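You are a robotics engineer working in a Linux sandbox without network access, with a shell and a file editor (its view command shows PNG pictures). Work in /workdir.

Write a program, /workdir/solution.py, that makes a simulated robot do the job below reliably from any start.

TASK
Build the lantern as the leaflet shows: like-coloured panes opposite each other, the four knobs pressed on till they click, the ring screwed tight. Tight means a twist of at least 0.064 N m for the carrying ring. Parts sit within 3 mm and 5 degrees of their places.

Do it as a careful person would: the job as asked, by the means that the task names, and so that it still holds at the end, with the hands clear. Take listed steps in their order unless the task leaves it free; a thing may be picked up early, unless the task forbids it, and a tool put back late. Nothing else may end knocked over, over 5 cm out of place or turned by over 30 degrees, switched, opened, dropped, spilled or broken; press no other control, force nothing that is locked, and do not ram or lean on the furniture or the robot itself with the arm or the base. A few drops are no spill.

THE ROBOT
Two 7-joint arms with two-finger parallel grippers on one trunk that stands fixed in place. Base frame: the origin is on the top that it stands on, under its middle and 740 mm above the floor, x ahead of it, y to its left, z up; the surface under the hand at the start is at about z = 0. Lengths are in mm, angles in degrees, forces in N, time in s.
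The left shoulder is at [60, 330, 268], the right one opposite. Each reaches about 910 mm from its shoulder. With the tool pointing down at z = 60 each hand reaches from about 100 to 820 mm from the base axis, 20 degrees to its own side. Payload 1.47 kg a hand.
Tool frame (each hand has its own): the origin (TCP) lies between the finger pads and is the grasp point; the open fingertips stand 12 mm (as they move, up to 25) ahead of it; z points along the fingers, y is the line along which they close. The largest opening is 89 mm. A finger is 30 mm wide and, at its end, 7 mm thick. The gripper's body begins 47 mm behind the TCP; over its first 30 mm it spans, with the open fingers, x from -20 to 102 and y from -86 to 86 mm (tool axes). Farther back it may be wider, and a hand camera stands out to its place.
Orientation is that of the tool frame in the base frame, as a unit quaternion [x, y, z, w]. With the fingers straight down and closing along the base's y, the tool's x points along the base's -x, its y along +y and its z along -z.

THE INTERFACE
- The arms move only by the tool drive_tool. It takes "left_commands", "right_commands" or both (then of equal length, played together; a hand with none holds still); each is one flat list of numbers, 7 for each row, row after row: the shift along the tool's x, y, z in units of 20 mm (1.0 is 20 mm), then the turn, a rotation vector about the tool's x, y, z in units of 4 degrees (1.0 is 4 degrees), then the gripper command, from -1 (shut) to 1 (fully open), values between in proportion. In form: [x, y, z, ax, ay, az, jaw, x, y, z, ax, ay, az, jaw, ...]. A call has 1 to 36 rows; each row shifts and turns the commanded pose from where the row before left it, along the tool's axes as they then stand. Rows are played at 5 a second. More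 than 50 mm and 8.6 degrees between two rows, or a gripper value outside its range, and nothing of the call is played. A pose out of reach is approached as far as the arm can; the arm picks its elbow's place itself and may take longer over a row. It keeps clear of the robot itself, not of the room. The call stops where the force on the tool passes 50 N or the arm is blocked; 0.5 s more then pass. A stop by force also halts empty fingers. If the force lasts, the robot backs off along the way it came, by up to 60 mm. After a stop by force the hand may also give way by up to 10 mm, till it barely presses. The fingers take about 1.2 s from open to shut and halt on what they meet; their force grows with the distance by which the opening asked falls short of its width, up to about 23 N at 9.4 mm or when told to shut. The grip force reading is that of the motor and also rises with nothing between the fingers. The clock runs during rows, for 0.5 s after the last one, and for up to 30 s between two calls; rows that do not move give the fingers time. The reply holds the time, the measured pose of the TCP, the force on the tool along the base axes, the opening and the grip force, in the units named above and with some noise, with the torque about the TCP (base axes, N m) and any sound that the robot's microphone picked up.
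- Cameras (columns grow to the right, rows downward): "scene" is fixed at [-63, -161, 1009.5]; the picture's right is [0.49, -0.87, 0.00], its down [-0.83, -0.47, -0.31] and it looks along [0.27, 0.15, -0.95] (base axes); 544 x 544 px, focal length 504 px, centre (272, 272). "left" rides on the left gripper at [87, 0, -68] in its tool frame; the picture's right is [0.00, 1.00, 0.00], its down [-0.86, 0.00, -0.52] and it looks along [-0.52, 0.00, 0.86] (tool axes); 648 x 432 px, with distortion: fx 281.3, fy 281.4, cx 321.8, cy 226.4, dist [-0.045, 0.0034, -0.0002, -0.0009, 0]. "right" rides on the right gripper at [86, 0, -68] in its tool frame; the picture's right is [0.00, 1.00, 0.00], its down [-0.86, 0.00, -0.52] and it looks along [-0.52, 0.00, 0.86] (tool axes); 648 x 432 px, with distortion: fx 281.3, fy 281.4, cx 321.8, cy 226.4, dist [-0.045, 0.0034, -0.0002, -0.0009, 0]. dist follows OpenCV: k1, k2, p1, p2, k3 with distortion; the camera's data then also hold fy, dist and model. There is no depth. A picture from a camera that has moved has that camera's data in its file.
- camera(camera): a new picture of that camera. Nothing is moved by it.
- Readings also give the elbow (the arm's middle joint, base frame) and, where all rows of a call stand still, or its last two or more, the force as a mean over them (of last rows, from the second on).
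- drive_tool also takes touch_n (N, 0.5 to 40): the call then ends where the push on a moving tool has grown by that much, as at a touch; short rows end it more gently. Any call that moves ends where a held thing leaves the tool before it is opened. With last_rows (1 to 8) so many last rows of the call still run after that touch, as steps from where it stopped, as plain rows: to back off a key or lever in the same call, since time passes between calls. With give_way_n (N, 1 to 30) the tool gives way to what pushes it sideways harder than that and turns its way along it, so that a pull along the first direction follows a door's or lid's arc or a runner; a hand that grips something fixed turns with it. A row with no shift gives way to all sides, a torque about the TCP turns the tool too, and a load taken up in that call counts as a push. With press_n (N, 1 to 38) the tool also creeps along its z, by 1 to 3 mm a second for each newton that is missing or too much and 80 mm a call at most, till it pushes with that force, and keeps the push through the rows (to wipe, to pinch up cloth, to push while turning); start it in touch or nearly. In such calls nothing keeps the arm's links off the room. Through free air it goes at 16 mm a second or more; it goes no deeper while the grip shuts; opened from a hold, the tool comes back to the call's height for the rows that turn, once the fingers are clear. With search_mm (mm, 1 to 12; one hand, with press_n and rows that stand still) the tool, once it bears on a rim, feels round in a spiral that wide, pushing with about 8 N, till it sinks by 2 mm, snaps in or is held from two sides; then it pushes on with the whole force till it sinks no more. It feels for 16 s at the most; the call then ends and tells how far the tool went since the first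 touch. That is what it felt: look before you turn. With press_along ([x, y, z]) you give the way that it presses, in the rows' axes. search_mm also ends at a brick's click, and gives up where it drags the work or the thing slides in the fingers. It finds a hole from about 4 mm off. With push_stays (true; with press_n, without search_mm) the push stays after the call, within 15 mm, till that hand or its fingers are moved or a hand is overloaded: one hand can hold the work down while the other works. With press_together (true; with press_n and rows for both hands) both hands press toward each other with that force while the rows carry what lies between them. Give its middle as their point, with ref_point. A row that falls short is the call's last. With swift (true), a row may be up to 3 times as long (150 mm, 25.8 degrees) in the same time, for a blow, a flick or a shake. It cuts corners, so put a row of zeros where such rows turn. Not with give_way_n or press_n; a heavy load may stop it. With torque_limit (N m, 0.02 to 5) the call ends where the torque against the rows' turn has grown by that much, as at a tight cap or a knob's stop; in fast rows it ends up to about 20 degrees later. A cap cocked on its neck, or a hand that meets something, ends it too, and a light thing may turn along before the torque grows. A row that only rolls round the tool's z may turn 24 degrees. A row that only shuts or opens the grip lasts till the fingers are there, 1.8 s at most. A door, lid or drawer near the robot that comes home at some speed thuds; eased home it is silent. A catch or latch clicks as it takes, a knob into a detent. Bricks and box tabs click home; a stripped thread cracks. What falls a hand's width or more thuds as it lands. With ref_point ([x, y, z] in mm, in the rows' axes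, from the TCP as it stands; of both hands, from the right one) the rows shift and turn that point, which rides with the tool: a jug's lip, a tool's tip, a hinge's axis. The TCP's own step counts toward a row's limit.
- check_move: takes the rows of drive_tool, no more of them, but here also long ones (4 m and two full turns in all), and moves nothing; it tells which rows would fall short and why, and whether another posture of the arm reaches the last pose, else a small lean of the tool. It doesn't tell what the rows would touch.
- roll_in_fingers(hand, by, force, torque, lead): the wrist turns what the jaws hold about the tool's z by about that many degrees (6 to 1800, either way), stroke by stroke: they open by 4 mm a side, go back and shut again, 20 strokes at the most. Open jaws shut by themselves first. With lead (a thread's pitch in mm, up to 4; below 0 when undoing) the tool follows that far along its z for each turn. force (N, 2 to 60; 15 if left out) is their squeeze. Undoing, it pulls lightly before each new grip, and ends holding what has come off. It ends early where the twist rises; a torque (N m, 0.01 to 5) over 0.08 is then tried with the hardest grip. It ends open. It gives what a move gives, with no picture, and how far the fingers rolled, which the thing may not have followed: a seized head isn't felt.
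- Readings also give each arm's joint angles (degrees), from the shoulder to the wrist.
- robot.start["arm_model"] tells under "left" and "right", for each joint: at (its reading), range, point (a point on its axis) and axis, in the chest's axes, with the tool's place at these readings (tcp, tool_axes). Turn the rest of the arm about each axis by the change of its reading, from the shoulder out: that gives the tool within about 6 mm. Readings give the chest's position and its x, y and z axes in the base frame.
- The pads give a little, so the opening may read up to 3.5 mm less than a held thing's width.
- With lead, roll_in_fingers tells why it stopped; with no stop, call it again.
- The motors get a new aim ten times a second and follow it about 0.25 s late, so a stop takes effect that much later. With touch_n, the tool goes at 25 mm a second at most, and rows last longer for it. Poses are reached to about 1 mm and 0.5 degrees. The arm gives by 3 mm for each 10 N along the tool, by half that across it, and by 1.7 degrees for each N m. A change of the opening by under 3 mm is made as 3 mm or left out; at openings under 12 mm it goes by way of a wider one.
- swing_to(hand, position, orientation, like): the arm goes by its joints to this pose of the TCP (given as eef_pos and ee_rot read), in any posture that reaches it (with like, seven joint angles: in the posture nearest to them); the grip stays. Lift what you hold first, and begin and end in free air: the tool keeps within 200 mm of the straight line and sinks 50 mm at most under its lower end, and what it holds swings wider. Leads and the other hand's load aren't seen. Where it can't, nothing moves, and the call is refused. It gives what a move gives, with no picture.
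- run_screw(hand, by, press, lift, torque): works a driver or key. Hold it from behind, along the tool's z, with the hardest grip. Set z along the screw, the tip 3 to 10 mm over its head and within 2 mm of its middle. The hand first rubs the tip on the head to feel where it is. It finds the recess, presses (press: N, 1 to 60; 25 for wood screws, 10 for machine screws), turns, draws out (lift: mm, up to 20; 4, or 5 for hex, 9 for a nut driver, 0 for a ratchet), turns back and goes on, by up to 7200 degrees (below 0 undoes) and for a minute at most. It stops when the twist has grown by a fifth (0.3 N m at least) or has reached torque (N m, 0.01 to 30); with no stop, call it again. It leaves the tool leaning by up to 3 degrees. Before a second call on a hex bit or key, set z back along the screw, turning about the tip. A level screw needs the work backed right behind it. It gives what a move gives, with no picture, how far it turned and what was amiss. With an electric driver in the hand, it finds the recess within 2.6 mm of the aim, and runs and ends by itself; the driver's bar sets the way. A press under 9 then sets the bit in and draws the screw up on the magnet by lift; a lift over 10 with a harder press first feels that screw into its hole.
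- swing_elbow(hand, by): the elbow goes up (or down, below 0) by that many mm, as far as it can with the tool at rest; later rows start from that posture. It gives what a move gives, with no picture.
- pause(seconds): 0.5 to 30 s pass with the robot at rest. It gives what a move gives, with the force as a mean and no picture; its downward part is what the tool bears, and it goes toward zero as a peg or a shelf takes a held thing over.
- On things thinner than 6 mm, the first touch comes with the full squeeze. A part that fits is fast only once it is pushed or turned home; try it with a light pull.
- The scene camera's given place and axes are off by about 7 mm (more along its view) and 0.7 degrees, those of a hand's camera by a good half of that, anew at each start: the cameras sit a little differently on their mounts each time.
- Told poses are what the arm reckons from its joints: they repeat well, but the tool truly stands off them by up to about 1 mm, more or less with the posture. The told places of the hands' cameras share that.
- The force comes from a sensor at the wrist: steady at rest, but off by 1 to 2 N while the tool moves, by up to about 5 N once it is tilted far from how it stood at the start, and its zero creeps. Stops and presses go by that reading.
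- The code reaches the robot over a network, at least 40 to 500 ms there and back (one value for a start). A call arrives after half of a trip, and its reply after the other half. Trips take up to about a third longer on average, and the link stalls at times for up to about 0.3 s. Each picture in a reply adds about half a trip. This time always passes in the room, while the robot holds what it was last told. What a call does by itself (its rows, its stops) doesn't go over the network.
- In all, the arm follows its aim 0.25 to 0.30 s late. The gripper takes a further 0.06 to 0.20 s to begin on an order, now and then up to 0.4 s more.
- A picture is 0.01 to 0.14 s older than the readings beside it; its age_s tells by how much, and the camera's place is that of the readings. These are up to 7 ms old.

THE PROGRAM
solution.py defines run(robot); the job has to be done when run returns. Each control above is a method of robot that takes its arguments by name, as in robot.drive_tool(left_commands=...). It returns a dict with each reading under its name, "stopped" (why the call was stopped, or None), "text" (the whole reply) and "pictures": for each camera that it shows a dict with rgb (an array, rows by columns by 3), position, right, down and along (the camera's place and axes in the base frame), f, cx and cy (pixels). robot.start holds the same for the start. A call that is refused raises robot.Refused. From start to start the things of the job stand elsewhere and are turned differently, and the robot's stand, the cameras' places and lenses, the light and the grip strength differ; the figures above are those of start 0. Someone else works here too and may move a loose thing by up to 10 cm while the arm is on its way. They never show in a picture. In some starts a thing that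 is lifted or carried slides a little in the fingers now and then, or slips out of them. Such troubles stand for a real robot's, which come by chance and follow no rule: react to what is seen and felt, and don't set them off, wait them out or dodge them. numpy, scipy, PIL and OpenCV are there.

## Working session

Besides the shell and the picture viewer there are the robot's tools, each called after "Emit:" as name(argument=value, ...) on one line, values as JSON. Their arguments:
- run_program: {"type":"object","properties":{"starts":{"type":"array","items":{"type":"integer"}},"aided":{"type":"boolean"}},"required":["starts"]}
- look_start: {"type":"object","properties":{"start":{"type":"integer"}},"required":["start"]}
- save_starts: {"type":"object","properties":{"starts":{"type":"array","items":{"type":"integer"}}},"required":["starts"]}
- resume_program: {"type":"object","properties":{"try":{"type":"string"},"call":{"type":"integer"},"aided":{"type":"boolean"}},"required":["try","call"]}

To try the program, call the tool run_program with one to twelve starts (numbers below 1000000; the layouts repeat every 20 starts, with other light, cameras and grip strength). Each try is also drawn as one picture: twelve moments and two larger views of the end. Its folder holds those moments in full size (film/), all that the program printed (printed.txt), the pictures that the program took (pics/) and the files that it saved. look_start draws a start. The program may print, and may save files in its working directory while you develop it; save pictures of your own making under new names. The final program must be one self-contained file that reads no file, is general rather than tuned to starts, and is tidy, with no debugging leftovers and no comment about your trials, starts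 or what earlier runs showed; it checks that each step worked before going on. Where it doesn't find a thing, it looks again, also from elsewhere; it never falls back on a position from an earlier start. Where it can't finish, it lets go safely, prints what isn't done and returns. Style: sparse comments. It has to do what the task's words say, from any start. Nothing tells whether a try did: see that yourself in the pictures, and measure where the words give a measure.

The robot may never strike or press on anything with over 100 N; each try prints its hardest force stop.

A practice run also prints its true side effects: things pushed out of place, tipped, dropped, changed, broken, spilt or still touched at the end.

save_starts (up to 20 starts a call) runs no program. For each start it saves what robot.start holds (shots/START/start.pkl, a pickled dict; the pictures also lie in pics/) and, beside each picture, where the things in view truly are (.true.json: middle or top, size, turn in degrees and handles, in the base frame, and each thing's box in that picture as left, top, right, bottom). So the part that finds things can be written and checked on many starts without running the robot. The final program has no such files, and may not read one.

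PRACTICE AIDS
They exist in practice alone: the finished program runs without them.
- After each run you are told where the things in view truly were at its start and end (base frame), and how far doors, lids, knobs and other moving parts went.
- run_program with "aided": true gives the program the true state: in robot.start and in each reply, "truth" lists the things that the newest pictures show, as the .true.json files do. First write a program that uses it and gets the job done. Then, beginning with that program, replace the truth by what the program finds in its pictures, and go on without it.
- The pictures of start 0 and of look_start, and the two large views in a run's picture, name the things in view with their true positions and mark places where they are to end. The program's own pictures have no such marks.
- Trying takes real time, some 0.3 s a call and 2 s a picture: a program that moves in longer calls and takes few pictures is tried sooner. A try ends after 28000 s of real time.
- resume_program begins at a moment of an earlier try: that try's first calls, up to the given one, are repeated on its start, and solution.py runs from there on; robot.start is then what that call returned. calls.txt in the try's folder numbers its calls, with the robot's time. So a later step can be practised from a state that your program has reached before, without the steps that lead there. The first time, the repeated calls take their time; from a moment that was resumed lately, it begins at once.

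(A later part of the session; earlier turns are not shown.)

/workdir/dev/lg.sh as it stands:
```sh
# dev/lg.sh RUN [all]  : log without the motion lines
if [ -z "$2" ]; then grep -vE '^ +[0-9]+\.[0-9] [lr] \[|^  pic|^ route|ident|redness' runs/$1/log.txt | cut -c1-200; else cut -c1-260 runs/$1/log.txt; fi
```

View /workdir/start0/pics/000_scene.png

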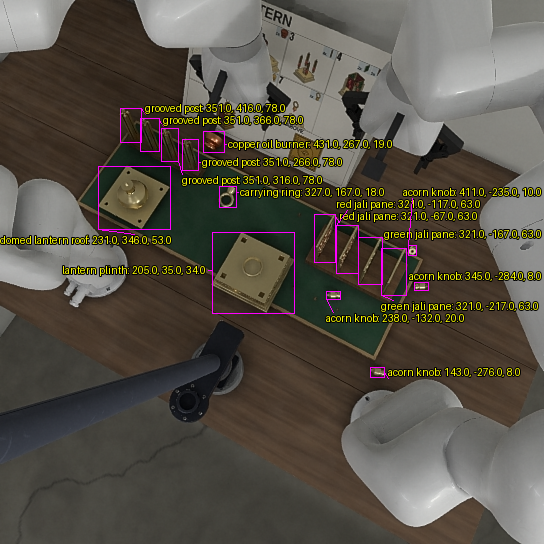

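```bash
cd /workdir; bash dev/lg.sh 014_start42 1 | sed -n '/STEP set_plinth/,/STEP mount post \[-43.  43/p' | grep -v '^ route' | head -230 | cut -c1-200
```

```text
STEP set_plinth
SITE (249.8 117.6 12.0 | yaw 90.7 tilt 0.0 dir -82) plinth (189.3 138.3 11.8 | yaw 64.4 tilt 0.1 dir -169)
  126.6 l [188.9 137.  194.7] e [ 0.3 -0.1  0.7] F [ 0.1 -0.2 -0.3] Tz -0.01 op 88.8 
  132.7 l [249.7 540.4 400.2] e [-0.3  0.4  0.2] F [ 0.1 -0.4 -0.1] Tz -0.01 op 88.8 {'swing': [-17.0, -38.0, -19.0, 120.0, -11.0, 97.0, -153.0]}
  135.3 r [189.3 139.3 241.8] e [ 0.2  1.  -0.9] F [ 0.2 -0.2 -0.1] Tz 0.01 op 88.8 {'swing': [75.0, 3.0, 0.0, 112.0, -0.0, 66.0, -80.0]}
   check right hand would fall short: row 1, 2 (row 1: the arm would meet the other arm; short by 74.0 mm and 0.0 degrees; another posture of the arm reaches the last pose)
  139.1 r [189.8 138.5 242.8] e [0.7 0.2 0.1] F [-0.1 -0.4 -0.1] Tz 0.0 op 88.8 {'swing': [75.0, 3.0, 0.0, 112.0, -0.0, 66.0, 10.0]}
  140.8 r [188.7 138.1 242.9] e [-0.4 -0.2  0.2] F [-0.1 -0.4 -0.1] Tz 0.0 op 58.8 
  142.5 r [189.2 138.2 124. ] e [ 0.1 -0.1 -0.2] F [-0.1 -0.4  0.2] Tz 0.0 op 58.8 
  pic 023_grab_plinth
  sight plinth (189.5 137.9 12.3 | yaw 64.4 tilt 0.1 dir 170) matched 0.89
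  loose plinth at [189.5 137.9  33.8] tilt 0 dir 170 TRUE d [ 0.5 -0.1 -0.2] tilt 0 yaw -116.0
  143.8 r [189.2 138.3 124.4] e [-0.2  0.4  0.2] F [ 0.1 -0.4  0.3] Tz 0.0 op 58.8 
  144.9 r [189.3 138.8 107.3] e [-0.1  0.9  0.6] F [-0.1 -0.2  0.3] Tz 0.0 op 58.8 
  147.4 r [189.5 138.4  74.1] e [ 0.1  0.5 -0.1] F [-0.4 -0.7  0. ] Tz 0.01 op 58.8 {'touch_n': 5}
  149.4 r [189.7 138.4  74.5] e [0.3 0.5 0.3] F [-0.4 -0.3  0.1] Tz 0.15 op 42.0 
  150.3 r [189.7 138.4  74.5] e [0.3 0.5 0.3] F [-0.1 -0.2 -0.2] Tz 0.17 op 42.0 
  152.0 r [189.1 138.4  87.3] e [-0.3  0.5  0.7] F [  0.1   0.6 -11.8] Tz 0.0 op 42.0 
  154.6 r [250.  117.2  86.5] e [ 0.2 -0.4  0. ] F [  0.3  -0.1 -12.8] Tz -0.01 op 42.0 
  156.7 r [250.  117.7  74.7] e [ 0.2  0.1 10.2] F [  0.3  -0.1 -12.1] Tz -0.01 op 42.0 {'touch_n': 9} stopped in row 7 (right hand): touch
  158.1 r [250.  117.6  74.9] e [ 0.  -0.1  0.2] F [ 0.  -0.2  0.1] Tz 0.0 op 58.8 
  159.6 r [250.1 117.8  99.5] e [ 0.2  0.2 -0.2] F [ 0.1 -0.3 -0.1] Tz -0.01 op 58.8 
  160.9 r [249.8 117.5 136.7] e [ 0.  -0.1  0.2] F [-0.1 -0.4  0. ] Tz 0.0 op 58.8 
  pic 024_plinth_down
  sight plinth (250.3 117.4 12.5 | yaw 90.7 tilt 0.0 dir 117) matched 0.94
STEP tidy
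STEP mount burner [ 0.  0. 38.]
  167.1 r [349.7  23.6 108.9] e [-0.2  0.1 -0.6] F [-0.2 -0.1 -0.1] Tz -0.01 op 58.8 
  168.7 r [349.7  23.5 108.8] e [-0.2  0.  -0.7] F [-0.3 -0.3 -0.2] Tz -0.01 op 88.8 
  pic 025_view
  172.5 r [342.8  31.2 109.4] e [ 0.2  0.4 -0.1] F [ 0.2 -0.3  0.1] Tz 0.01 op 88.8 
  pic 026_view
  ident burner [350.2  29.9  28. ] 86.7 tilt 0.0 dir 0) lean False 1349/1354 fill 0.97 con 1.88
  loose burner at [350.2  29.9  28. ] tilt 0 dir 0 TRUE d [ 0.2 -0.1 -0. ] tilt 0 yaw -147.0
  178.5 r [349.8  30.1 101.7] e [-0.4  0.2  0. ] F [-0.1 -0.3  0.2] Tz 0.0 op 88.8 
  180.1 r [349.7  30.  101.6] e [-0.5  0.1 -0.1] F [ 0.1 -0.2 -0.2] Tz 0.0 op 56.9 
  pic 027_grab_burner
  sight burner (350.1 30.1 12.0 | yaw 92.9 tilt 0.0 dir 0) fill 0.98 con 1.87
  loose burner at [350.1  30.1  28. ] tilt 0 dir 0 TRUE d [ 0.1  0.1 -0. ] tilt 0 yaw -147.0
  181.4 r [350.   30.  101.7] e [-0.1 -0.1  0. ] F [ 0.1 -0.2  0.4] Tz 0.0 op 56.9 
  182.6 r [350.   30.1  84.3] e [-0.1 -0.   0.1] F [0.2 0.  0. ] Tz 0.01 op 56.9 
  185.1 r [350.3  30.1  51. ] e [ 0.2 -0.  -0.7] F [ 0.2 -0.5  0. ] Tz 0.01 op 56.9 {'touch_n': 5}
  187.5 r [350.3  30.2  51.3] e [ 0.2  0.1 -0.4] F [ 0.  -0.5  0.3] Tz 0.0 op 41.5 
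  188.5 r [350.3  30.2  51.3] e [ 0.2  0.1 -0.4] F [ 0.2 -0.3  0.1] Tz 0.01 op 41.5 
  190.0 r [350.   29.9  71.7] e [-0.1 -0.2  0. ] F [ 0.2 -0.1 -1.2] Tz 0.0 op 41.5 
  191.3 r [349.9  30.4 101.3] e [-0.2  0.3 -0.4] F [ 0.2 -0.1 -1. ] Tz 0.0 op 41.5 
  pic 028_held_burner
  load burner [-0.5  0.  -0.9] [-0.   6.4  0. ] q 0.96
  held burner at [349.9  31.7  78.4] tilt 6 dir 93 TRUE d [-0.1  0.7  0.4] tilt 0 yaw -147.0
  195.3 r [250.8 113.5 129.1] e [-0.5 -0.1  0.5] F [ 0.2 -0.3 -1. ] Tz 0.0 op 41.5 
  pic 029_over_burner
  load burner [-0.4 -0.4 -0.3] [ 0.   3.9 -0. ] q 0.96
  held burner at [249.2 117.7 106.5] tilt 4 dir 106 TRUE d [-0.8  1.7  0.5] tilt 6 yaw -135.0
  lantern [-0.6  0.   0.5] -0.0 matched 0.91
  196.7 r [252.9 111.3 128. ] e [ 1.2 -0.4 -0. ] F [ 0.3 -0.3 -1.1] Tz 0.0 op 41.5 
  198.6 r [252.1 111.1  97.6] e [ 0.4 -0.6 -0.4] F [ 0.  -0.6 -1. ] Tz 0.0 op 41.5 {'touch_n': 4}
  200.6 r [252.8 112.1  91.3] e [1.1 0.4 2.3] F [ 0.2 -0.2  0. ] Tz 0.01 op 41.5 {'touch_n': 4} stopped in row 6 (right hand): touch
  short by 3.3
  201.7 r [252.4 111.2  98. ] e [-0.4 -0.9 -0. ] F [ 0.  -0.4 -1. ] Tz -0.01 op 41.5 
  202.6 r [250.  113.8  97.6] e [-0.9 -0.8 -0.4] F [ 0.2 -0.4 -1. ] Tz 0.01 op 41.5 {'touch_n': 4}
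  204.6 r [250.6 114.2  91. ] e [-0.3 -0.4  2. ] F [ 0.  -0.1  0. ] Tz 0.0 op 41.5 {'touch_n': 4} stopped in row 6 (right hand): touch
  short by 3.0
  207.8 r [251.3 116.3  88.6] e [ 0.7  2.1 -2.4] F [-2.1 -0.4  9.5] Tz 0.0 op 41.5 {'press_n': 11}
  209.1 r [251.2 115.5  88.7] e [ 0.3 -0.7 -3.9] F [0.3 1.5 4.1] Tz 0.0 op 41.5 
  210.2 r [250.9 114.6  88.5] e [-0.4 -1.2 -1.9] F [0.5 1.  2.3] Tz 0.0 op 41.5 
  211.3 r [250.7 114.3  88.5] e [-0.3 -0.5 -1. ] F [0.3 1.  0.6] Tz -0.01 op 41.5 
  pressed, short by 0.5
  212.6 r [250.7 114.3  88.4] e [ 0.   0.  -0.1] F [-0.1 -0.2 -0.3] Tz 0.0 op 58.1 
  214.1 r [251.  112.7 113.1] e [-0.3  0.  -0.3] F [-0.2 -0.3  0.1] Tz -0.01 op 58.1 
  215.2 r [251.4 111.6 128.1] e [-0.3 -0.1  0.1] F [ 0.1 -0.1  0.1] Tz 0.01 op 58.1 
  pic 030_done_burner
  fitted burner at [249.7 117.4  66. ] tilt 0 dir -68 TRUE d [-0.3  0.4  0. ] tilt 0 yaw -134.0
STEP mount post [ 43. -43.  22.]
  220.1 r [348.7 218.4 179.2] e [ 0.1 -0.3 -0.8] F [ 0.1 -0.2  0.1] Tz -0.01 op 58.1 
  221.7 r [348.7 218.3 179. ] e [ 0.1 -0.4 -1. ] F [ 0.  -0.3  0.1] Tz -0.01 op 32.9 
  pic 031_grab_post
  sight post (348.7 217.6 15.8 | yaw 91.0 tilt 0.0 dir -80) matched 0.75
  loose post at [348.7 217.6  77.8] tilt 0 dir -80 TRUE d [ 0.7 -1.4 -0.2] tilt 0 yaw -89.0
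  222.9 r [348.7 218.3 180.1] e [0.  0.7 0.1] F [0.1 0.  0. ] Tz 0.0 op 32.9 
  224.0 r [349.  218.4 157.8] e [0.3 0.8 0.2] F [ 0.  -0.3  0.1] Tz 0.0 op 32.9 
  226.9 r [348.6 218.8 116.3] e [-0.1  1.2  0.3] F [ 0.  -0.2 -0.2] Tz 0.0 op 32.9 {'touch_n': 5}
  228.5 r [348.5 218.7 115.8] e [-0.2  1.1 -0.2] F [ 0.  -0.3  0. ] Tz 0.01 op 13.9 
  229.4 r [348.5 218.7 115.8] e [-0.2  1.1 -0.2] F [ 0.  -0.1 -0.2] Tz 0.0 op 13.9 
  231.3 r [348.5 218.4 142.4] e [-0.2  0.8  0.8] F [ 0.  -0.2 -1.2] Tz 0.0 op 13.9 
  232.8 r [348.4 217.9 180.2] e [-0.3  0.3  0.2] F [-0.1 -0.3 -1.4] Tz 0.0 op 13.9 
  pic 032_held_post
  load post [-0.   0.  -1.7] [ 0. -0. -0.] q 0.73
  held post at [348.2 217.7 143.7] tilt 0 dir 172 TRUE d [ 0.2 -1.3  1.7] tilt 0 yaw -89.0
  235.4 r [292.4 161.1 180.6] e [0.2 0.2 0.3] F [ 0.2 -0.1 -1.2] Tz 0.0 op 13.9 
  pic 033_over_post
  load post [-0.  0.  0.] [ 0. -0. -0.] q 0.68
  held post at [292.7 161.1 144. ] tilt 0 dir -34 TRUE d [ 0.7 -0.9  1. ] tilt 0 yaw -89.0
  lantern [ 0.5 -0.3  0. ] 0.0 matched 0.85
  236.7 r [292.6 161.4 180.6] e [-0.   0.7  0.3] F [ 0.1 -0.3 -1.2] Tz 0.0 op 13.9 
  238.6 r [292.3 161.1 152.5] e [-0.3  0.4  0.2] F [-0.1 -0.1 -1.2] Tz 0.01 op 13.9 {'touch_n': 4}
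  240.5 r [292.5 160.4 143.2] e [-0.1 -0.3 -0.1] F [ 0.4 -0.1 -1. ] Tz 0.01 op 13.9 {'touch_n': 4}
  242.3 r [292.6 161.3 133.8] e [-0.   0.6  5.5] F [ 0.1  0.1 -0.2] Tz 0.0 op 13.9 {'touch_n': 6} stopped in row 4 (right hand): touch
  short by 1.5
  243.6 r [292.5 161.3 133.8] e [-0.1  0.   0. ] F [-0.1 -0.3  0. ] Tz 0.01 op 32.4 
  245.1 r [292.5 160.8 158.8] e [-0.1 -0.2  0. ] F [-0.1  0.1 -0.1] Tz 0.0 op 32.4 
  246.2 r [292.7 160.5 180.4] e [ 0.1 -0.2  0.1] F [ 0.2  0.  -0.3] Tz 0.01 op 32.4 
  pic 034_done_post
  fitted post at [292.7 160.6  96. ] tilt 0 dir -60 TRUE d [ 0.7 -0.4  0. ] tilt 0 yaw -89.0
  verify [-0.2 -0.9 -0.2] 0.58
STEP mount post [43. 43. 22.]
  249.5 r [292.3 160.4 278.1] e [ 0.1 -0.5 -0.2] F [ 0.  -0.1  0. ] Tz 0.0 op 32.4 
  251.8 r [347. 268. 297.] e [-1.  -0.7 -1. ] F [-0.1 -0.3 -0.1] Tz 0.0 op 32.4 {'swing': [64.0, 55.0, -0.0, 23.0, 0.0, 102.0, -26.0]}
  253.7 r [347.4 267.6 179.1] e [-0.6 -1.1 -0.9] F [ 0.1 -0.2 -0.5] Tz 0.01 op 32.4 
  pic 035_grab_post
  sight post (348.0 268.0 15.9 | yaw 90.7 tilt 0.0 dir -112) matched 0.76
  loose post at [348.  268.   77.9] tilt 0 dir -112 TRUE d [-0.  -1.  -0.1] tilt 0 yaw -89.0
  255.0 r [347.5 267.9 180.1] e [-0.5 -0.1  0.1] F [-0.5 -0.2 -0.3] Tz 0.01 op 32.4 
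  256.1 r [347.8 267.7 157.9] e [-0.2 -0.3  0.3] F [-0.3 -0.1 -0.1] Tz 0.01 op 32.4 
  259.0 r [348.  267.8 115.9] e [ 0.  -0.2 -0.1] F [-0.1 -0.1 -0.2] Tz 0.0 op 32.4 {'touch_n': 5}
  260.5 r [348.1 267.9 116.3] e [ 0.1 -0.1  0.3] F [ 0.  -0.2  0. ] Tz 0.0 op 13.9 
  261.4 r [348.1 267.9 116.3] e [ 0.1 -0.1  0.3] F [-0.2  0.   0.3] Tz 0.0 op 13.9 
  263.4 r [347.8 268.  142.7] e [-0.2 -0.   1.1] F [ 0.1  0.  -1.7] Tz 0.0 op 13.9 
  264.9 r [347.8 267.7 180.3] e [-0.2 -0.3  0.3] F [-0.1 -0.3 -1.5] Tz 0.0 op 13.9 
  pic 036_held_post
  load post [-0.   0.1 -0.6] [ 0. -0. -0.] q 0.76
  held post at [348.  267.6 143. ] tilt 0 dir 106 TRUE d [-0.  -1.4  1. ] tilt 0 yaw -89.0
  267.9 r [206.8 158.8 181.2] e [ 0.2 -0.8 -0.1] F [ 0.1 -0.1 -1. ] Tz 0.0 op 13.9 
  pic 037_over_post
  load post [-0.  0.  0.] [ 0. -0.  0.] q 0.80
  held post at [207.1 159.1 143.5] tilt 0 dir -63 TRUE d [ 0.1 -1.9  0.5] tilt 1 yaw -89.0
  lantern [-0.2  0.6  0.8] -0.2 matched 0.80
  269.2 r [206.1 161.  181.6] e [-0.4  0.6  0.2] F [-0.3 -0.2 -1.6] Tz 0.0 op 13.9 
  271.1 r [206.3 160.8 153.6] e [-0.2  0.4  0.2] F [-0.1 -0.2 -1. ] Tz 0.0 op 13.9 {'touch_n': 4}
  272.8 r [206.3 161.4 150.2] e [-0.2  1.   5.8] F [-0.1  0.2 -0.1] Tz 0.01 op 13.9 {'touch_n': 4} stopped in row 5 (right hand): touch
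  short by 16.8
  273.8 r [206.2 161.2 153.9] e [-0.1 -0.2 -0.3] F [ 0.2 -0.1 -1.4] Tz 0.0 op 13.9 
  274.7 r [206.9 163.  153.3] e [ 0.4 -0.4 -0.1] F [ 0.  -0.3 -1.8] Tz 0.0 op 13.9 {'touch_n': 4}
  276.4 r [207.1 163.9 150.2] e [0.6 0.5 5.8] F [-0.3 -0.3 -0.2] Tz 0.0 op 13.9 {'touch_n': 4} stopped in row 5 (right hand): touch
  short by 16.8
  277.3 r [206.8 162.8 153.9] e [-0.3 -1.1 -0.3] F [ 0.2  0.  -1.2] Tz 0.0 op 13.9 
  278.4 r [206.2 156.8 153.8] e [-0.3 -0.6  0.4] F [ 0.  -0.2 -1.6] Tz 0.01 op 13.9 {'touch_n': 4}
  280.2 r [206.4 157.2 150.2] e [-0.1 -0.2  5.8] F [ 0.2  0.1 -0.1] Tz 0.0 op 13.9 {'touch_n': 4} stopped in row 5 (right hand): touch
  short by 16.8
  281.1 r [206.3 156.1 154. ] e [-0.1 -1.1 -0.2] F [ 0.2 -0.1 -1.6] Tz 0.0 op 13.9 
  282.2 r [206.1 165.9 152.8] e [-0.4 -0.5 -0.6] F [ 0.  -0.4 -1.7] Tz 0.0 op 13.9 {'touch_n': 4}
  283.8 r [206.4 166.6 150.3] e [-0.1  0.2  5.9] F [ 0.  -0.1  0.2] Tz 0.0 op 13.9 {'touch_n': 4} stopped in row 5 (right hand): touch
  short by 16.9
  284.8 r [206.3 165.4 154.4] e [-0.1 -1.2  0.1] F [-0.1  0.  -1.5] Tz 0.0 op 13.9 
  286.2 r [206.3 153.6 153.3] e [-0.3 -0.8 -0.1] F [ 0.1  0.1 -1.2] Tz 0.0 op 13.9 {'touch_n': 4}
  287.7 r [206.4 154.2 150.2] e [-0.2 -0.2  5.8] F [ 0.  -0.1 -0.2] Tz 0.01 op 13.9 {'touch_n': 4} stopped in row 4 (right hand): touch
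  short by 16.8
  288.6 r [206.1 153.2 154. ] e [-0.3 -1.  -0.2] F [-0.2 -0.4 -1.4] Tz 0.01 op 13.9 
FAILED the post does not go into its seat
  289.6 r [206.2 159.8 181.2] e [-0.3 -0.6 -0.2] F [-0.1 -0.4 -1.2] Tz 0.0 op 13.9 
  290.9 r [206.4 158.4 297.2] e [-0.2 -1.2 -0.1] F [ 0.3 -0.3 -1.9] Tz 0.0 op 13.9 
STEP mount post [43. 43. 22.]
  292.1 r [206.  160.  296.9] e [-0.5 -0.4 -0.5] F [-0.2 -0.2 -1.4] Tz 0.0 op 13.9 {'swing': [73.0, 6.0, -0.0, 98.0, -0.0, 76.0, -17.0]}
  294.0 r [206.2 160.2 181.4] e [-0.3 -0.2  0. ] F [ 0.  -0.2 -1.5] Tz 0.01 op 13.9 
  pic 038_over_post
  load post [-0.   0.   0.4] [ 0. -0. -0.] q 0.83
  held post at [206.5 160.  143. ] tilt 0 dir 178 TRUE d [ 0.5 -2.   0. ] tilt 1 yaw -89.0
  lantern [ 0.2 -0.3  0.7] 0.1 matched 0.76
  295.3 r [206.9 160.7 182.4] e [0.4 0.7 0.6] F [ 0.1  0.3 -1.2] Tz 0.0 op 13.9 
  297.2 r [206.3 160.3 153.9] e [-0.2  0.3  0.1] F [-0.1  0.  -1.5] Tz 0.01 op 13.9 {'touch_n': 4}
  299.1 r [206.7 160.1 145. ] e [0.2 0.1 0.2] F [ 0.1 -0.1 -1.1] Tz 0.01 op 13.9 {'touch_n': 4}
  300.9 r [206.7 160.6 134.3] e [0.2 0.6 4.5] F [-0.3 -0.4  0.4] Tz 0.01 op 13.9 {'touch_n': 6} stopped in row 4 (right hand): touch
  short by 0.5
  302.2 r [206.7 160.6 134.3] e [0. 0. 0.] F [ 0.1 -0.1  0.1] Tz 0.01 op 32.4 
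  303.8 r [206.4 160.  159.3] e [-0.2 -0.3  0. ] F [ 0.  -0.1 -0.5] Tz 0.01 op 32.4 
  304.9 r [207.2 159.5 182. ] e [ 0.7 -0.5  0.2] F [ 0.  -0.2 -0.4] Tz 0.0 op 32.4 
  pic 039_done_post
  fitted post at [206.7 160.   96. ] tilt 0 dir -175 TRUE d [ 0.7 -0.   0. ] tilt 0 yaw -89.0
  verify [-0.3 -0.9 -0. ] 0.65
STEP mount post [-43. -43.  22.]
  307.2 r [206.1 160.6 298.1] e [-0.4  0.2  0.7] F [-0.2 -0.1 -0.1] Tz 0.0 op 32.4 
  310.9 r [ 249.3 -540.3  400.4] e [-0.7 -0.3  0.4] F [ 0.2  0.  -0.2] Tz 0.01 op 32.4 {'swing': [-17.0, -38.0, -19.0, 120.0, -11.0, 97.0, -153.0]}
  312.9 l [347.  369.  297.5] e [ 0.2  0.3 -0.5] F [-0.3  0.4 -0.2] Tz 0.0 op 88.8 {'swing': [-8.0, -38.0, 0.0, 138.0, -0.0, 79.0, -97.0]}
  314.8 l [346.9 369.3 297.6] e [ 0.1  0.6 -0.4] F [-0.2  0.4 -0.1] Tz -0.01 op 32.9 
  316.5 l [347.  369.  179.8] e [ 0.2  0.3 -0.2] F [-0.1 -0.1  0.2] Tz 0.0 op 32.9 
  pic 040_grab_post
  sight post (346.6 369.8 15.9 | yaw -89.1 tilt 0.0 dir -164) matched 0.80
  loose post at [346.6 369.8  77.9] tilt 0 dir -164 TRUE d [-0.4  0.8 -0.1] tilt 0 yaw -89.0
  317.8 l [347. 369. 180.] e [ 0.4 -0.8 -0. ] F [-0.2  0.   0.1] Tz -0.01 op 32.9 
  318.9 l [346.5 369.5 158.2] e [-0.1 -0.3  0.6] F [-0.3  0.  -0.1] Tz -0.02 op 32.9 
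  321.8 l [346.1 369.3 116.4] e [-0.5 -0.5  0.4] F [0.1 0.1 0.2] Tz -0.01 op 32.9 {'touch_n': 5}
  323.3 l [346.1 369.3 116.2] e [-0.5 -0.5  0.2] F [0.6 0.  0.1] Tz -0.01 op 13.9 
  324.2 l [346.1 369.3 116.2] e [-0.5 -0.5  0.2] F [0.5 0.  0.2] Tz -0.01 op 13.9 
  326.1 l [346.8 369.9 142.6] e [0.2 0.1 1. ] F [-0.1  0.  -1.2] Tz -0.01 op 13.9 
  327.7 l [346.4 369.4 181. ] e [-0.2 -0.4  1. ] F [-0.3  0.2 -1.6] Tz 0.0 op 13.9 
  pic 041_held_post
  load post [-0.   0.1 -1.2] [ 0. -0. -0.] q 0.63
  held post at [346.1 369.3 143.7] tilt 0 dir 35 TRUE d [ 0.1 -0.7  1.7] tilt 0 yaw -89.0
  329.6 l [346.2 368.2 297.6] e [-0.6 -0.5 -0.4] F [ 0.2  0.  -1.4] Tz -0.01 op 13.9 
  331.7 l [293.6  74.4 296.7] e [-0.  -0.4 -0. ] F [-0.1  0.2 -1.5] Tz 0.0 op 13.9 {'swing': [48.0, -26.0, -0.0, 131.0, -0.0, 75.0, -132.0]}
  333.6 l [293.6  74.9 180.2] e [-0.   0.1 -0.5] F [-0.3 -0.2 -1. ] Tz -0.01 op 13.9 
  pic 042_over_post
  load post [-0.  0. -0.] [ 0. -0. -0.] q 0.60
  held post at [293.4  75.4 143.5] tilt 0 dir -14 TRUE d [-0.6  0.4  1.5] tilt 0 yaw -179.0
  lantern [-1.   0.2  1. ] -0.1 matched 0.60
  334.9 l [292.6  74.6 181.3] e [-0.  -0.4  0.6] F [-0.2  0.1 -1.4] Tz -0.01 op 13.9 
  336.8 l [292.6  74.7 152.8] e [-0.  -0.3  0.1] F [-0.3  0.  -1.1] Tz -0.01 op 13.9 {'touch_n': 4}
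  338.4 l [292.9  74.4 149.6] e [ 0.3 -0.6  5.9] F [-0.1  0.7 -1.1] Tz -0.01 op 13.9 {'touch_n': 4} stopped in row 5 (left hand): touch
  short by 16.9
  339.4 l [292.6  74.8 153.9] e [-0.3  0.4  0.3] F [-0.2 -0.3 -1.3] Tz -0.01 op 13.9 
  340.3 l [289.2  75.1 153.4] e [-0.4  0.1  0.7] F [ 0.   0.  -1.3] Tz -0.01 op 13.9 {'touch_n': 4}
  341.9 l [290.   75.  150.1] e [0.4 0.  6.4] F [0.1 0.  0. ] Tz -0.01 op 13.9 {'touch_n': 4} stopped in row 5 (left hand): touch
  short by 17.4
  342.9 l [289.7  75.1 153.8] e [-0.3  0.1 -0.3] F [-0.3  0.1 -1.5] Tz -0.01 op 13.9 
  344.0 l [295.6  75.3 152.5] e [-0.   0.3 -0.2] F [-0.3  0.1 -1.5] Tz -0.02 op 13.9 {'touch_n': 4}
  345.6 l [296.1  74.7 150.1] e [ 0.5 -0.3  6.4] F [-0.2  0.1  0. ] Tz -0.02 op 13.9 {'touch_n': 4} stopped in row 5 (left hand): touch
  short by 17.4
  346.5 l [295.6  74.9 153.8] e [-0.5  0.2 -0.3] F [-0.2  0.1 -1.6] Tz -0.01 op 13.9 
  347.6 l [285.6  75.6 152.7] e [-1.   0.7  0. ] F [ 0.2 -0.1 -1.3] Tz -0.01 op 13.9 {'touch_n': 4}
  349.1 l [286.3  75.1 150.1] e [-0.3  0.2  6.4] F [-0.1  0.2  0.2] Tz -0.01 op 13.9 {'touch_n': 4} stopped in row 4 (left hand): touch
  short by 17.4
  350.1 l [285.8  75.7 153.7] e [-0.5  0.6 -0.4] F [ 0.   0.  -1.5] Tz -0.02 op 13.9 
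  351.4 l [298.7  75.8 152.3] e [ 0.1  0.7 -0.4] F [-0.6  0.1 -1.3] Tz -0.01 op 13.9 {'touch_n': 4}
  353.0 l [298.4  75.1 150.2] e [-0.2  0.   6.5] F [-0.2  0.1  0.2] Tz -0.01 op 13.9 {'touch_n': 4} stopped in row 5 (left hand): touch
  short by 17.5
  353.9 l [297.6  75.4 154. ] e [-0.8  0.3 -0.2] F [-0.2 -0.1 -1.4] Tz -0.01 op 13.9 
FAILED the post does not go into its seat
  354.8 l [292.   75.5 180.2] e [-0.6  0.5 -0.5] F [ 0.   0.1 -1.1] Tz -0.01 op 13.9 
  356.1 l [292.5  74.5 296.5] e [-1.1 -0.3 -0.2] F [ 0.   0.1 -1.6] Tz -0.01 op 13.9 
STEP mount post [-43. -43.  22.]
  357.3 l [292.6  74.5 296.4] e [-0.  -0.5 -0.3] F [ 0.1  0.  -1.5] Tz -0.01 op 13.9 {'swing': [48.0, -26.0, 0.0, 131.0, -0.0, 75.0, -132.0]}
  359.2 l [292.4  75.3 180.1] e [-0.2  0.3 -0.6] F [ 0.   0.  -1.2] Tz -0.01 op 13.9 
  pic 043_over_post
  load post [ 0.  -0.1 -0.4] [-0. -0.  0.] q 0.60
  held post at [292.4  75.3 143.9] tilt 0 dir -8 TRUE d [ 0.4 -0.7  1.9] tilt 1 yaw -179.0
  lantern [ 0.2 -0.1  1.1] -0.1 matched 0.58
  360.5 l [292.6  74.2 181.1] e [-0.1 -0.7  0.8] F [-0.1 -0.1 -1.3] Tz 0.0 op 13.9 
  362.4 l [292.6  74.8 152. ] e [-0.1 -0.1 -0.3] F [-0.3  0.  -1.2] Tz 0.0 op 13.9 {'touch_n': 4}
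  364.1 l [293.   74.6 148.6] e [ 0.3 -0.3  5.3] F [ 0.   0.1 -1.5] Tz 0.0 op 13.9 {'touch_n': 4} stopped in row 5 (left hand): touch
  short by 16.3
  365.0 l [292.9  74.9 152.8] e [-0.1  0.3  0.2] F [ 0.   0.1 -1.2] Tz -0.01 op 13.9 
```

```bash
cd /workdir; bash dev/lg.sh 014_start45 1 | sed -n '/STEP mount burner/,$p' | head -50 | cut -c1-230
```

```text
STEP mount burner [ 0.  0. 38.]
 route left cost 0.3 (413.7 190.3 100.0 | yaw -0.0 tilt 172.0 dir -0) [ 23. -20.   0. 145.  -4.  48.  26.]
  175.8 l [297.5   3.  235.7] e [-0.7 -0.1 -0.8] F [ 0.2  0.4 -0.2] Tz 0.0 op 58.9 
  177.5 l [413.9 190.3 194.4] e [0.2 0.  0.4] F [0.  0.2 0.2] Tz 0.01 op 58.9 {'swing': [23.0, -20.0, 0.0, 145.0, -4.0, 48.0, 26.0]}
  179.6 l [414.1 190.4 194.4] e [0.4 0.1 0.4] F [-0.1  0.4  0.2] Tz -0.01 op 88.8 
  181.6 l [413.4 190.7  99.6] e [-0.3  0.4 -0.4] F [0.  0.7 0.4] Tz -0.01 op 88.8 
  pic 025_view
 route left cost 1.8 (426.2 195.4 100.0 | yaw -135.0 tilt 172.0 dir -135) [  17.  -10.   -0.  133.    8.   61. -123.]
  183.7 l [412.9 190.2 193.8] e [-0.8 -0.1 -0.2] F [0.  0.6 0.1] Tz -0.02 op 88.8 
  187.8 l [426.5 195.5 194.2] e [0.3 0.1 0.2] F [ 0.4  0.1 -0.5] Tz -0.01 op 88.8 {'swing': [17.0, -10.0, -0.0, 133.0, 8.0, 61.0, -123.0]}
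  190.1 l [426.5 195.5  99.7] e [ 0.3  0.1 -0.3] F [ 0.4  0.2 -0.5] Tz 0.0 op 88.8 
  pic 026_view
  ident burner [421.6 190.6  18.5] 5.9 tilt 76.0 dir 6) lean False 1258/1265 fill 0.99 con 1.62
  loose burner at [421.6 190.6  18.5] tilt 76 dir 6 TRUE d [ 0.6  0.6 -0.5] tilt 76 yaw -82.0
 route left cost 9.2 (424.1 184.2 34.8 | yaw -149.1 tilt 166.0 dir 121) [  26.   -5.    0.  123.   -8.   74. -120.]
  194.9 l [425.5 195.5 194.4] e [-0.7  0.1  0.4] F [ 0.5  0.2 -0.5] Tz 0.0 op 88.8 
  196.3 l [424.5 184.  215.2] e [ 0.4 -0.2  0.2] F [-0.4 -0.2 -0.2] Tz -0.02 op 88.8 {'swing': [26.0, -5.0, 0.0, 123.0, -8.0, 74.0, -120.0]}
  198.5 l [424.5 184.1 215. ] e [ 0.4 -0.1 -0. ] F [-0.5 -0.1  0. ] Tz -0.03 op 54.8 
  200.6 l [423.5 184.4  84. ] e [-0.6  0.2 -0.8] F [-0.5 -0.1  0. ] Tz -0.02 op 54.8 
  pic 027_grab_burner
  sight burner (406.2 188.6 14.6 | yaw 96.6 tilt 76.0 dir 7) fill 0.99 con 1.35
  loose burner at [421.7 190.3  18.5] tilt 76 dir 7 TRUE d [ 0.7  0.3 -0.5] tilt 76 yaw -82.0
  202.6 l [424.8 183.8  85.3] e [ 0.5 -0.2  0.5] F [-0.5 -0.1 -0.3] Tz -0.02 op 54.8 
  204.0 l [424.5 184.2  67.4] e [0.2 0.2 0.1] F [-0.5 -0.1  0. ] Tz -0.01 op 54.8 
  206.7 l [425.  183.7  34.9] e [ 0.7 -0.3  0.1] F [-0.2  0.  -0.1] Tz 0.0 op 54.8 {'touch_n': 5}
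  209.0 l [424.8 183.4  35.1] e [ 0.5 -0.6  0.3] F [-0.4 -0.2  0. ] Tz -0.02 op 41.2 
  210.1 l [424.8 183.4  35.1] e [ 0.5 -0.6  0.3] F [-0.2 -0.3 -0.1] Tz -0.01 op 41.2 
  211.9 l [424.9 183.5  55.6] e [ 0.6 -0.5  0.8] F [-0.3 -0.4 -1.2] Tz -0.03 op 41.2 
  213.6 l [424.8 183.6  85.2] e [ 0.5 -0.4  0.4] F [-0.5 -0.2 -0.4] Tz -0.02 op 30.0  stopped in row 3 (left hand): the held thing left the tool
FAILED the left hand was stopped (stopped in row 3 (left hand): the held thing left the tool; the commanded pose is now the measured one)
  215.4 l [423.3 184.7 215.1] e [-0.8  0.5  0.1] F [-0.5 -0.2  0.1] Tz -0.03 op 0.0 
STEP mount burner [ 0.  0. 38.]
FAILED no hand can get there
STEP mount burner [ 0.  0. 38.]
FAILED no hand can get there
STEP mount burner [ 0.  0. 38.]
FAILED no hand can get there
STEP mount burner [ 0.  0. 38.]
FAILED no hand can get there
```

```bash
cd /workdir; bash dev/lg.sh 014_start47 | sed -n '/STEP mount roof/,$p' | cut -c1-170; bash dev/lg.sh 014_start47 | grep -E 'SITE|TIDY|FAILED|loose (knob|ring|burner)|tray' | head -30
```

```text
STEP mount roof [  0.    0.  132.5]
  sight roof (293.3 338.5 20.4 | yaw 88.6 tilt 0.0 dir 99) matched 0.85
  loose roof at [293.3 338.5  52.9] tilt 0 dir 99 TRUE d [ 0.3  0.5 -0.1] tilt 0 yaw -91.0
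  load roof [ 0.3 -0.2 -0.3] [-0.  -0.1  0. ] q 0.93
  held roof at [292.7 338.4 107.4] tilt 0 dir 144 TRUE d [-0.3  0.4  0.4] tilt 0 yaw -91.0
  load roof [ 0.   0.1 -0. ] [ 0.1 -0.1 -0. ] q 0.87
  held roof at [295.   28.4 287.2] tilt 0 dir 177 TRUE d [-0.   0.4  0.2] tilt 0 yaw 178.0
  lantern [ 0.3 -0.3  0.7] -0.0 matched 0.56
  short by 0.5
  fitted roof at [295.6  27.8 177. ] tilt 0 dir 7 TRUE d [ 0.6  0.8 -1. ] tilt 0 yaw 178.0
  verify [ 0.1 -0.8  1.1] 0.84
STEP mount knob [-43.  43. 138.]
  loose knob at [ 267.5 -127.2   20. ] tilt 87 dir 101 TRUE d [-0.5 -0.2  0. ] tilt 87 yaw -156.0
  sight knob (270.3 -139.3 19.3 | yaw -168.9 tilt 87.0 dir 101) fill 0.98 con 1.74
  loose knob at [ 267.8 -126.6   20. ] tilt 87 dir 101 TRUE d [-0.2  0.4  0. ] tilt 87 yaw -156.0
  load knob [-0.6 -0.6 -0.1] [ 1.8  0.  -0. ] q 0.70
  held knob at [ 268.9 -125.6   69.3] tilt 89 dir 101 TRUE d [-0.1  1.4  0.3] tilt 87 yaw -155.0
  loose knob at [270.3 200.9  20. ] tilt 87 dir -1 TRUE d [-0.7 -0.1  0. ] tilt 92 yaw 79.0
  sight knob (257.2 200.5 19.3 | yaw 90.9 tilt 87.0 dir 1) fill 1.00 con 1.73
  loose knob at [270.1 200.7  20. ] tilt 87 dir 1 TRUE d [-0.9 -0.3 -0. ] tilt 92 yaw 79.0
  load knob [ 0.3 -0.1 -0.4] [ 1.7  0.  -0. ] q 0.82
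  held knob at [269.8 200.8  70.8] tilt 89 dir 1 TRUE d [-1.2 -0.2  0.8] tilt 92 yaw 79.0
  held knob at [339.4  69.8 197.5] tilt 0 dir -11 TRUE d [ 0.4 -0.2 -0.5] tilt 3 yaw 32.0
  lantern [-0.6 -0.5  0.9] -0.2 matched 0.83
  short by -1.2
  fitted knob at [339.2  69.  163. ] tilt 0 dir 4 TRUE d [0.2 0.  0. ] tilt 0 yaw 32.0
  tip at -0.5
STEP mount knob [-43. -43. 138.]
  loose knob at [ 193.6 -185.6    8. ] tilt 87 dir 23 TRUE d [0.6 0.4 0. ] tilt 87 yaw 111.0
  sight knob (180.8 -190.5 7.3 | yaw 112.1 tilt 87.0 dir 22) fill 0.95 con 1.79
  loose knob at [ 192.9 -185.6    8. ] tilt 87 dir 22 TRUE d [-0.1  0.4 -0. ] tilt 87 yaw 111.0
FAILED the fingers missed the knob
STEP mount knob [-43. -43. 138.]
  loose knob at [ 192.5 -187.4    8. ] tilt 87 dir 1 TRUE d [-0.5  0.6  0. ] tilt 87 yaw 88.0
  sight knob (129.1 -184.1 7.3 | yaw 138.8 tilt 87.0 dir 49) fill 0.00 con 0.00
FAILED the knob is no longer where it was
STEP mount knob [-43. -43. 138.]
  loose knob at [ 475.3 -225.8    8. ] tilt 87 dir -113 TRUE d [-0.7  0.2  0. ] tilt 92 yaw -12.0
  sight knob (480.6 -214.6 7.3 | yaw -24.8 tilt 87.0 dir -115) fill 0.57 con 1.45
FAILED the knob is no longer where it was
STEP mount knob [-43. -43. 138.]
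FAILED no knob can be taken
STEP mount knob [-43. -43. 138.]
FAILED no knob can be taken
  loose knob at [ 267.8 -127.9   20. ] tilt 87 dir 102 TRUE d [-0.2 -0.9  0. ] tilt 87 yaw -157.0
  loose knob at [ 193.9 -185.7    8. ] tilt 87 dir 23 TRUE d [0.9 0.3 0. ] tilt 87 yaw 111.0
  loose knob at [ 409.4 -263.2   20. ] tilt 87 dir -17 TRUE d [1.4 1.8 0. ] tilt 87 yaw -141.0
  loose knob at [ 476.3 -225.1   10.5] tilt 134 dir -99 TRUE d [0.3 0.9 2.5] tilt 92 yaw -12.0
  loose ring at [399.8 187.4  18.3] tilt 99 dir -73 TRUE d [-0.2 -0.6  0.3] tilt 99 yaw 17.0
tray (337.1 87.0 -0.0 | yaw -1.3 tilt 0.0 dir -13) leaflet (512.1 35.5 -0.0 | yaw -1.9 tilt 0.0 dir 104)
SITE (295.7 28.0 12.0 | yaw -1.3 tilt 0.0 dir -13) plinth (241.1 85.7 11.7 | yaw 36.5 tilt 0.1 dir -136)
TIDY knob [ 409.4 -263.2   20. ]
TIDY knob [ 409.4 -263.2   20. ]
FAILED a burner is not found
  loose burner at [487.3 229.   18.5] tilt 76 dir -6 TRUE d [-0.7 -0.  -0.5] tilt 76 yaw 50.0
  loose burner at [488.4 229.5  18.5] tilt 76 dir -5 TRUE d [ 0.4  0.5 -0.5] tilt 76 yaw 50.0
  loose burner at [487.2 230.5  18.5] tilt 76 dir -6 TRUE d [-0.8  1.5 -0.5] tilt 76 yaw 50.0
FAILED the burner needs another grasp
  loose burner at [488.3 229.   18.5] tilt 76 dir -4 TRUE d [ 0.3  0.  -0.5] tilt 76 yaw 50.0
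FAILED the burner is no longer where it was
FAILED a burner is not found
  loose burner at [289.7 181.   30.5] tilt 76 dir 18 TRUE d [-0.3  1.   0.5] tilt 76 yaw 55.0
  loose burner at [289.5 181.1  30.5] tilt 76 dir 17 TRUE d [-0.5  1.1  0.5] tilt 76 yaw 55.0
  loose burner at [289.3 181.2  30.5] tilt 76 dir 14 TRUE d [-0.7  1.2  0.5] tilt 76 yaw 55.0
TIDY knob [ 409.4 -263.2   20. ]
TIDY knob [ 409.4 -263.2   20. ]
  loose knob at [ 267.5 -127.2   20. ] tilt 87 dir 101 TRUE d [-0.5 -0.2  0. ] tilt 87 yaw -156.0
  loose knob at [ 267.8 -126.6   20. ] tilt 87 dir 101 TRUE d [-0.2  0.4  0. ] tilt 87 yaw -156.0
  loose knob at [270.3 200.9  20. ] tilt 87 dir -1 TRUE d [-0.7 -0.1  0. ] tilt 92 yaw 79.0
  loose knob at [270.1 200.7  20. ] tilt 87 dir 1 TRUE d [-0.9 -0.3 -0. ] tilt 92 yaw 79.0
  loose knob at [ 193.6 -185.6    8. ] tilt 87 dir 23 TRUE d [0.6 0.4 0. ] tilt 87 yaw 111.0
  loose knob at [ 192.9 -185.6    8. ] tilt 87 dir 22 TRUE d [-0.1  0.4 -0. ] tilt 87 yaw 111.0
FAILED the fingers missed the knob
  loose knob at [ 192.5 -187.4    8. ] tilt 87 dir 1 TRUE d [-0.5  0.6  0. ] tilt 87 yaw 88.0
```

```bash
cd /workdir; for s in 49 54; do echo "=== $s"; bash dev/lg.sh 014_start$s | sed -n '/STEP set_plinth/,$p' | head -36| cut -c1-170; done; echo == 51;  bash dev/lg.sh 014_start51 | sed -n '/STEP mount pane/,$p' | head -36| cut -c1-170
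```

```text
=== 49
STEP set_plinth
SITE (238.3 41.2 12.0 | yaw 1.8 tilt 0.0 dir -101) plinth (238.4 41.0 12.2 | yaw 1.8 tilt 0.2 dir -153)
  sight plinth (238.4 40.8 12.2 | yaw 1.8 tilt 0.1 dir -146) matched 0.93
  loose plinth at [238.4  40.7  33.7] tilt 0 dir -146 TRUE d [ 0.4 -0.3 -0.3] tilt 0 yaw -88.0
  sight plinth (237.6 41.7 12.2 | yaw 1.8 tilt 0.0 dir -36) matched 0.95
STEP tidy
STEP mount burner [ 0.  0. 38.]
  loose burner at [391.4 -67.3  28. ] tilt 0 dir 0 TRUE d [ 0.4 -0.3 -0. ] tilt 0 yaw -38.0
  sight burner (392.4 -67.4 12.0 | yaw 10.0 tilt 0.0 dir 0) fill 0.97 con 1.41
  loose burner at [392.4 -67.4  28. ] tilt 0 dir 0 TRUE d [ 1.4 -0.4 -0. ] tilt 0 yaw -38.0
  load burner [-1.5  0.7 -1.7] [ 0.  15.1  0. ] q 0.92
  held burner at [395.3 -68.3  79.3] tilt 15 dir 10 TRUE d [ 4.3 -0.3  1.3] tilt 0 yaw -38.0
  load burner [-1.  -0.3 -0.1] [-0.  3.  0.] q 0.74
  held burner at [237.6  42.7 106.2] tilt 3 dir 27 TRUE d [3.6 1.7 2.2] tilt 15 yaw -17.0
  lantern [-0.2 -0.2  0.2] -0.0 matched 0.91
  short by 6.4
  short by 6.1
  short by 6.5
  short by 6.5
  short by 10.0
FAILED the burner does not go into its seat
STEP mount burner [ 0.  0. 38.]
  load burner [0.  0.1 0.1] [0.  1.2 0. ] q 0.86
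  held burner at [237.9  41.8 105.2] tilt 1 dir 33 TRUE d [2.9 1.8 2.2] tilt 21 yaw -16.0
  lantern [ 0.   0.3 -0. ] -0.0 matched 0.74
  short by 6.4
  short by 6.8
  short by 6.5
  short by 6.7
  short by 8.0
FAILED the burner does not go into its seat
STEP mount burner [ 0.  0. 38.]
  load burner [-0.8 -0.   0.2] [0. 1. 0.] q 0.79
  held burner at [236.9  41.8 105.3] tilt 1 dir 19 TRUE d [2.9 0.8 1.3] tilt 23 yaw -17.0
  lantern [-0.1 -0.1  0.2] 0.0 matched 0.73
  short by 6.3
=== 54
STEP set_plinth
SITE (239.8 38.5 12.0 | yaw -0.0 tilt 0.0 dir 78) plinth (166.8 65.8 12.4 | yaw 22.9 tilt 0.2 dir -94)
TIDY knob [ 142.6 -237.6   10.5]
  sight plinth (166.4 65.6 12.9 | yaw 22.9 tilt 0.2 dir -84) matched 0.81
  loose plinth at [166.4  65.5  34.4] tilt 0 dir -84 TRUE d [-1.6 -0.5  0.4] tilt 0 yaw 113.0
  sight plinth (239.9 39.0 12.9 | yaw 0.1 tilt 0.0 dir -113) matched 0.80
STEP tidy
TIDY knob [ 142.6 -237.6   10.5]
STEP mount burner [ 0.  0. 38.]
  loose burner at [385.   81.6  28. ] tilt 0 dir 0 TRUE d [1.  0.6 0. ] tilt 0 yaw -122.0
  sight burner (384.1 81.3 12.0 | yaw -161.7 tilt 0.0 dir 0) fill 1.00 con 1.81
  loose burner at [384.1  81.3  28. ] tilt 0 dir 0 TRUE d [0.1 0.3 0. ] tilt 0 yaw -122.0
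  load burner [ 1.2 -0.1 -0.6] [0.  0.2 0. ] q 0.99
  held burner at [382.7  81.5  78.5] tilt 0 dir -45 TRUE d [-1.3 -0.5  0.5] tilt 0 yaw -122.0
  load burner [-1.5  0.3 -0.4] [0.  9.8 0. ] q 0.95
  held burner at [238.6  38.6 105.7] tilt 10 dir 165 TRUE d [-3.4  0.6  0.7] tilt 0 yaw -154.0
  lantern [-0.1  0.3  0.1] 0.0 matched 0.76
  short by 3.5
  short by 3.3
  short by 4.8
  short by 5.1
  short by 8.5
FAILED the burner does not go into its seat
STEP mount burner [ 0.  0. 38.]
  load burner [-0.5  0.2 -0.6] [ 0.   5.9 -0. ] q 0.89
  held burner at [238.   40.  106.1] tilt 6 dir 165 TRUE d [-3.   1.   2.1] tilt 10 yaw -151.0
  lantern [-0.1  0.2  0.2] 0.1 matched 0.83
  short by 5.5
  short by 5.2
  short by 5.4
  short by 5.3
  short by 8.3
FAILED the burner does not go into its seat
STEP mount burner [ 0.  0. 38.]
  load burner [-0.1  0.1 -0. ] [0.  1.1 0. ] q 0.87
  held burner at [238.9  39.5 106.2] tilt 1 dir 178 TRUE d [-3.1  1.5  2.2] tilt 15 yaw -150.0
== 51
STEP mount pane [-43.   0.  38.] True
  sight pane (370.8 -64.8 16.3 | yaw -0.4 tilt 0.0 dir -134) matched 0.68
  loose pane at [370.8 -64.8  62.8] tilt 0 dir -134 TRUE d [-0.2  2.2 -0.2] tilt 3 yaw 0.0
  load pane [-2.6 -0.  -6. ] [0.4 0.1 0. ] q 0.50
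  held pane at [368.  -65.2 124.4] tilt 1 dir -40 TRUE d [-4.  -0.2  7.4] tilt 0 yaw 0.0
  load pane [ 3.8 -0.   3.2] [-0.1  0.9 -0.1] q 0.81
  held pane at [248.1  31.  214.7] tilt 1 dir -104 TRUE d [ 0.1 -2.   3.7] tilt 0 yaw -90.0
  lantern [ 0.6 -0.1  0.8] -0.2 matched 0.62
  short by 4.4
  pressed, short by 3.4
  short by 3.3
  pressed, short by 3.4
  short by 4.7
  pressed, short by 3.8
  short by 3.6
  pressed, short by 3.6
  short by 17.1
  pressed, short by 11.9
FAILED the pane does not go into its seat
STEP mount pane [-43.   0.  38.] True
  load pane [ 1.   0.1 -2.2] [-0. -0.  0.] q 0.79
  held pane at [249.2  34.3 220.3] tilt 0 dir 94 TRUE d [-0.8 -1.7  5.3] tilt 2 yaw -90.0
  lantern [0.  0.2 1.2] 0.0 matched 0.65
  short by 6.5
  pressed, short by 5.8
  short by 5.4
  pressed, short by 5.2
  short by 7.4
  pressed, short by 6.9
  short by 5.3
  pressed, short by 5.4
  short by 17.2
  pressed, short by 13.2
FAILED the pane does not go into its seat
STEP mount pane [-43.   0.  38.] True
  load pane [ 2.7  0.1 -2.8] [-0.  -0.6 -0.1] q 0.72
```

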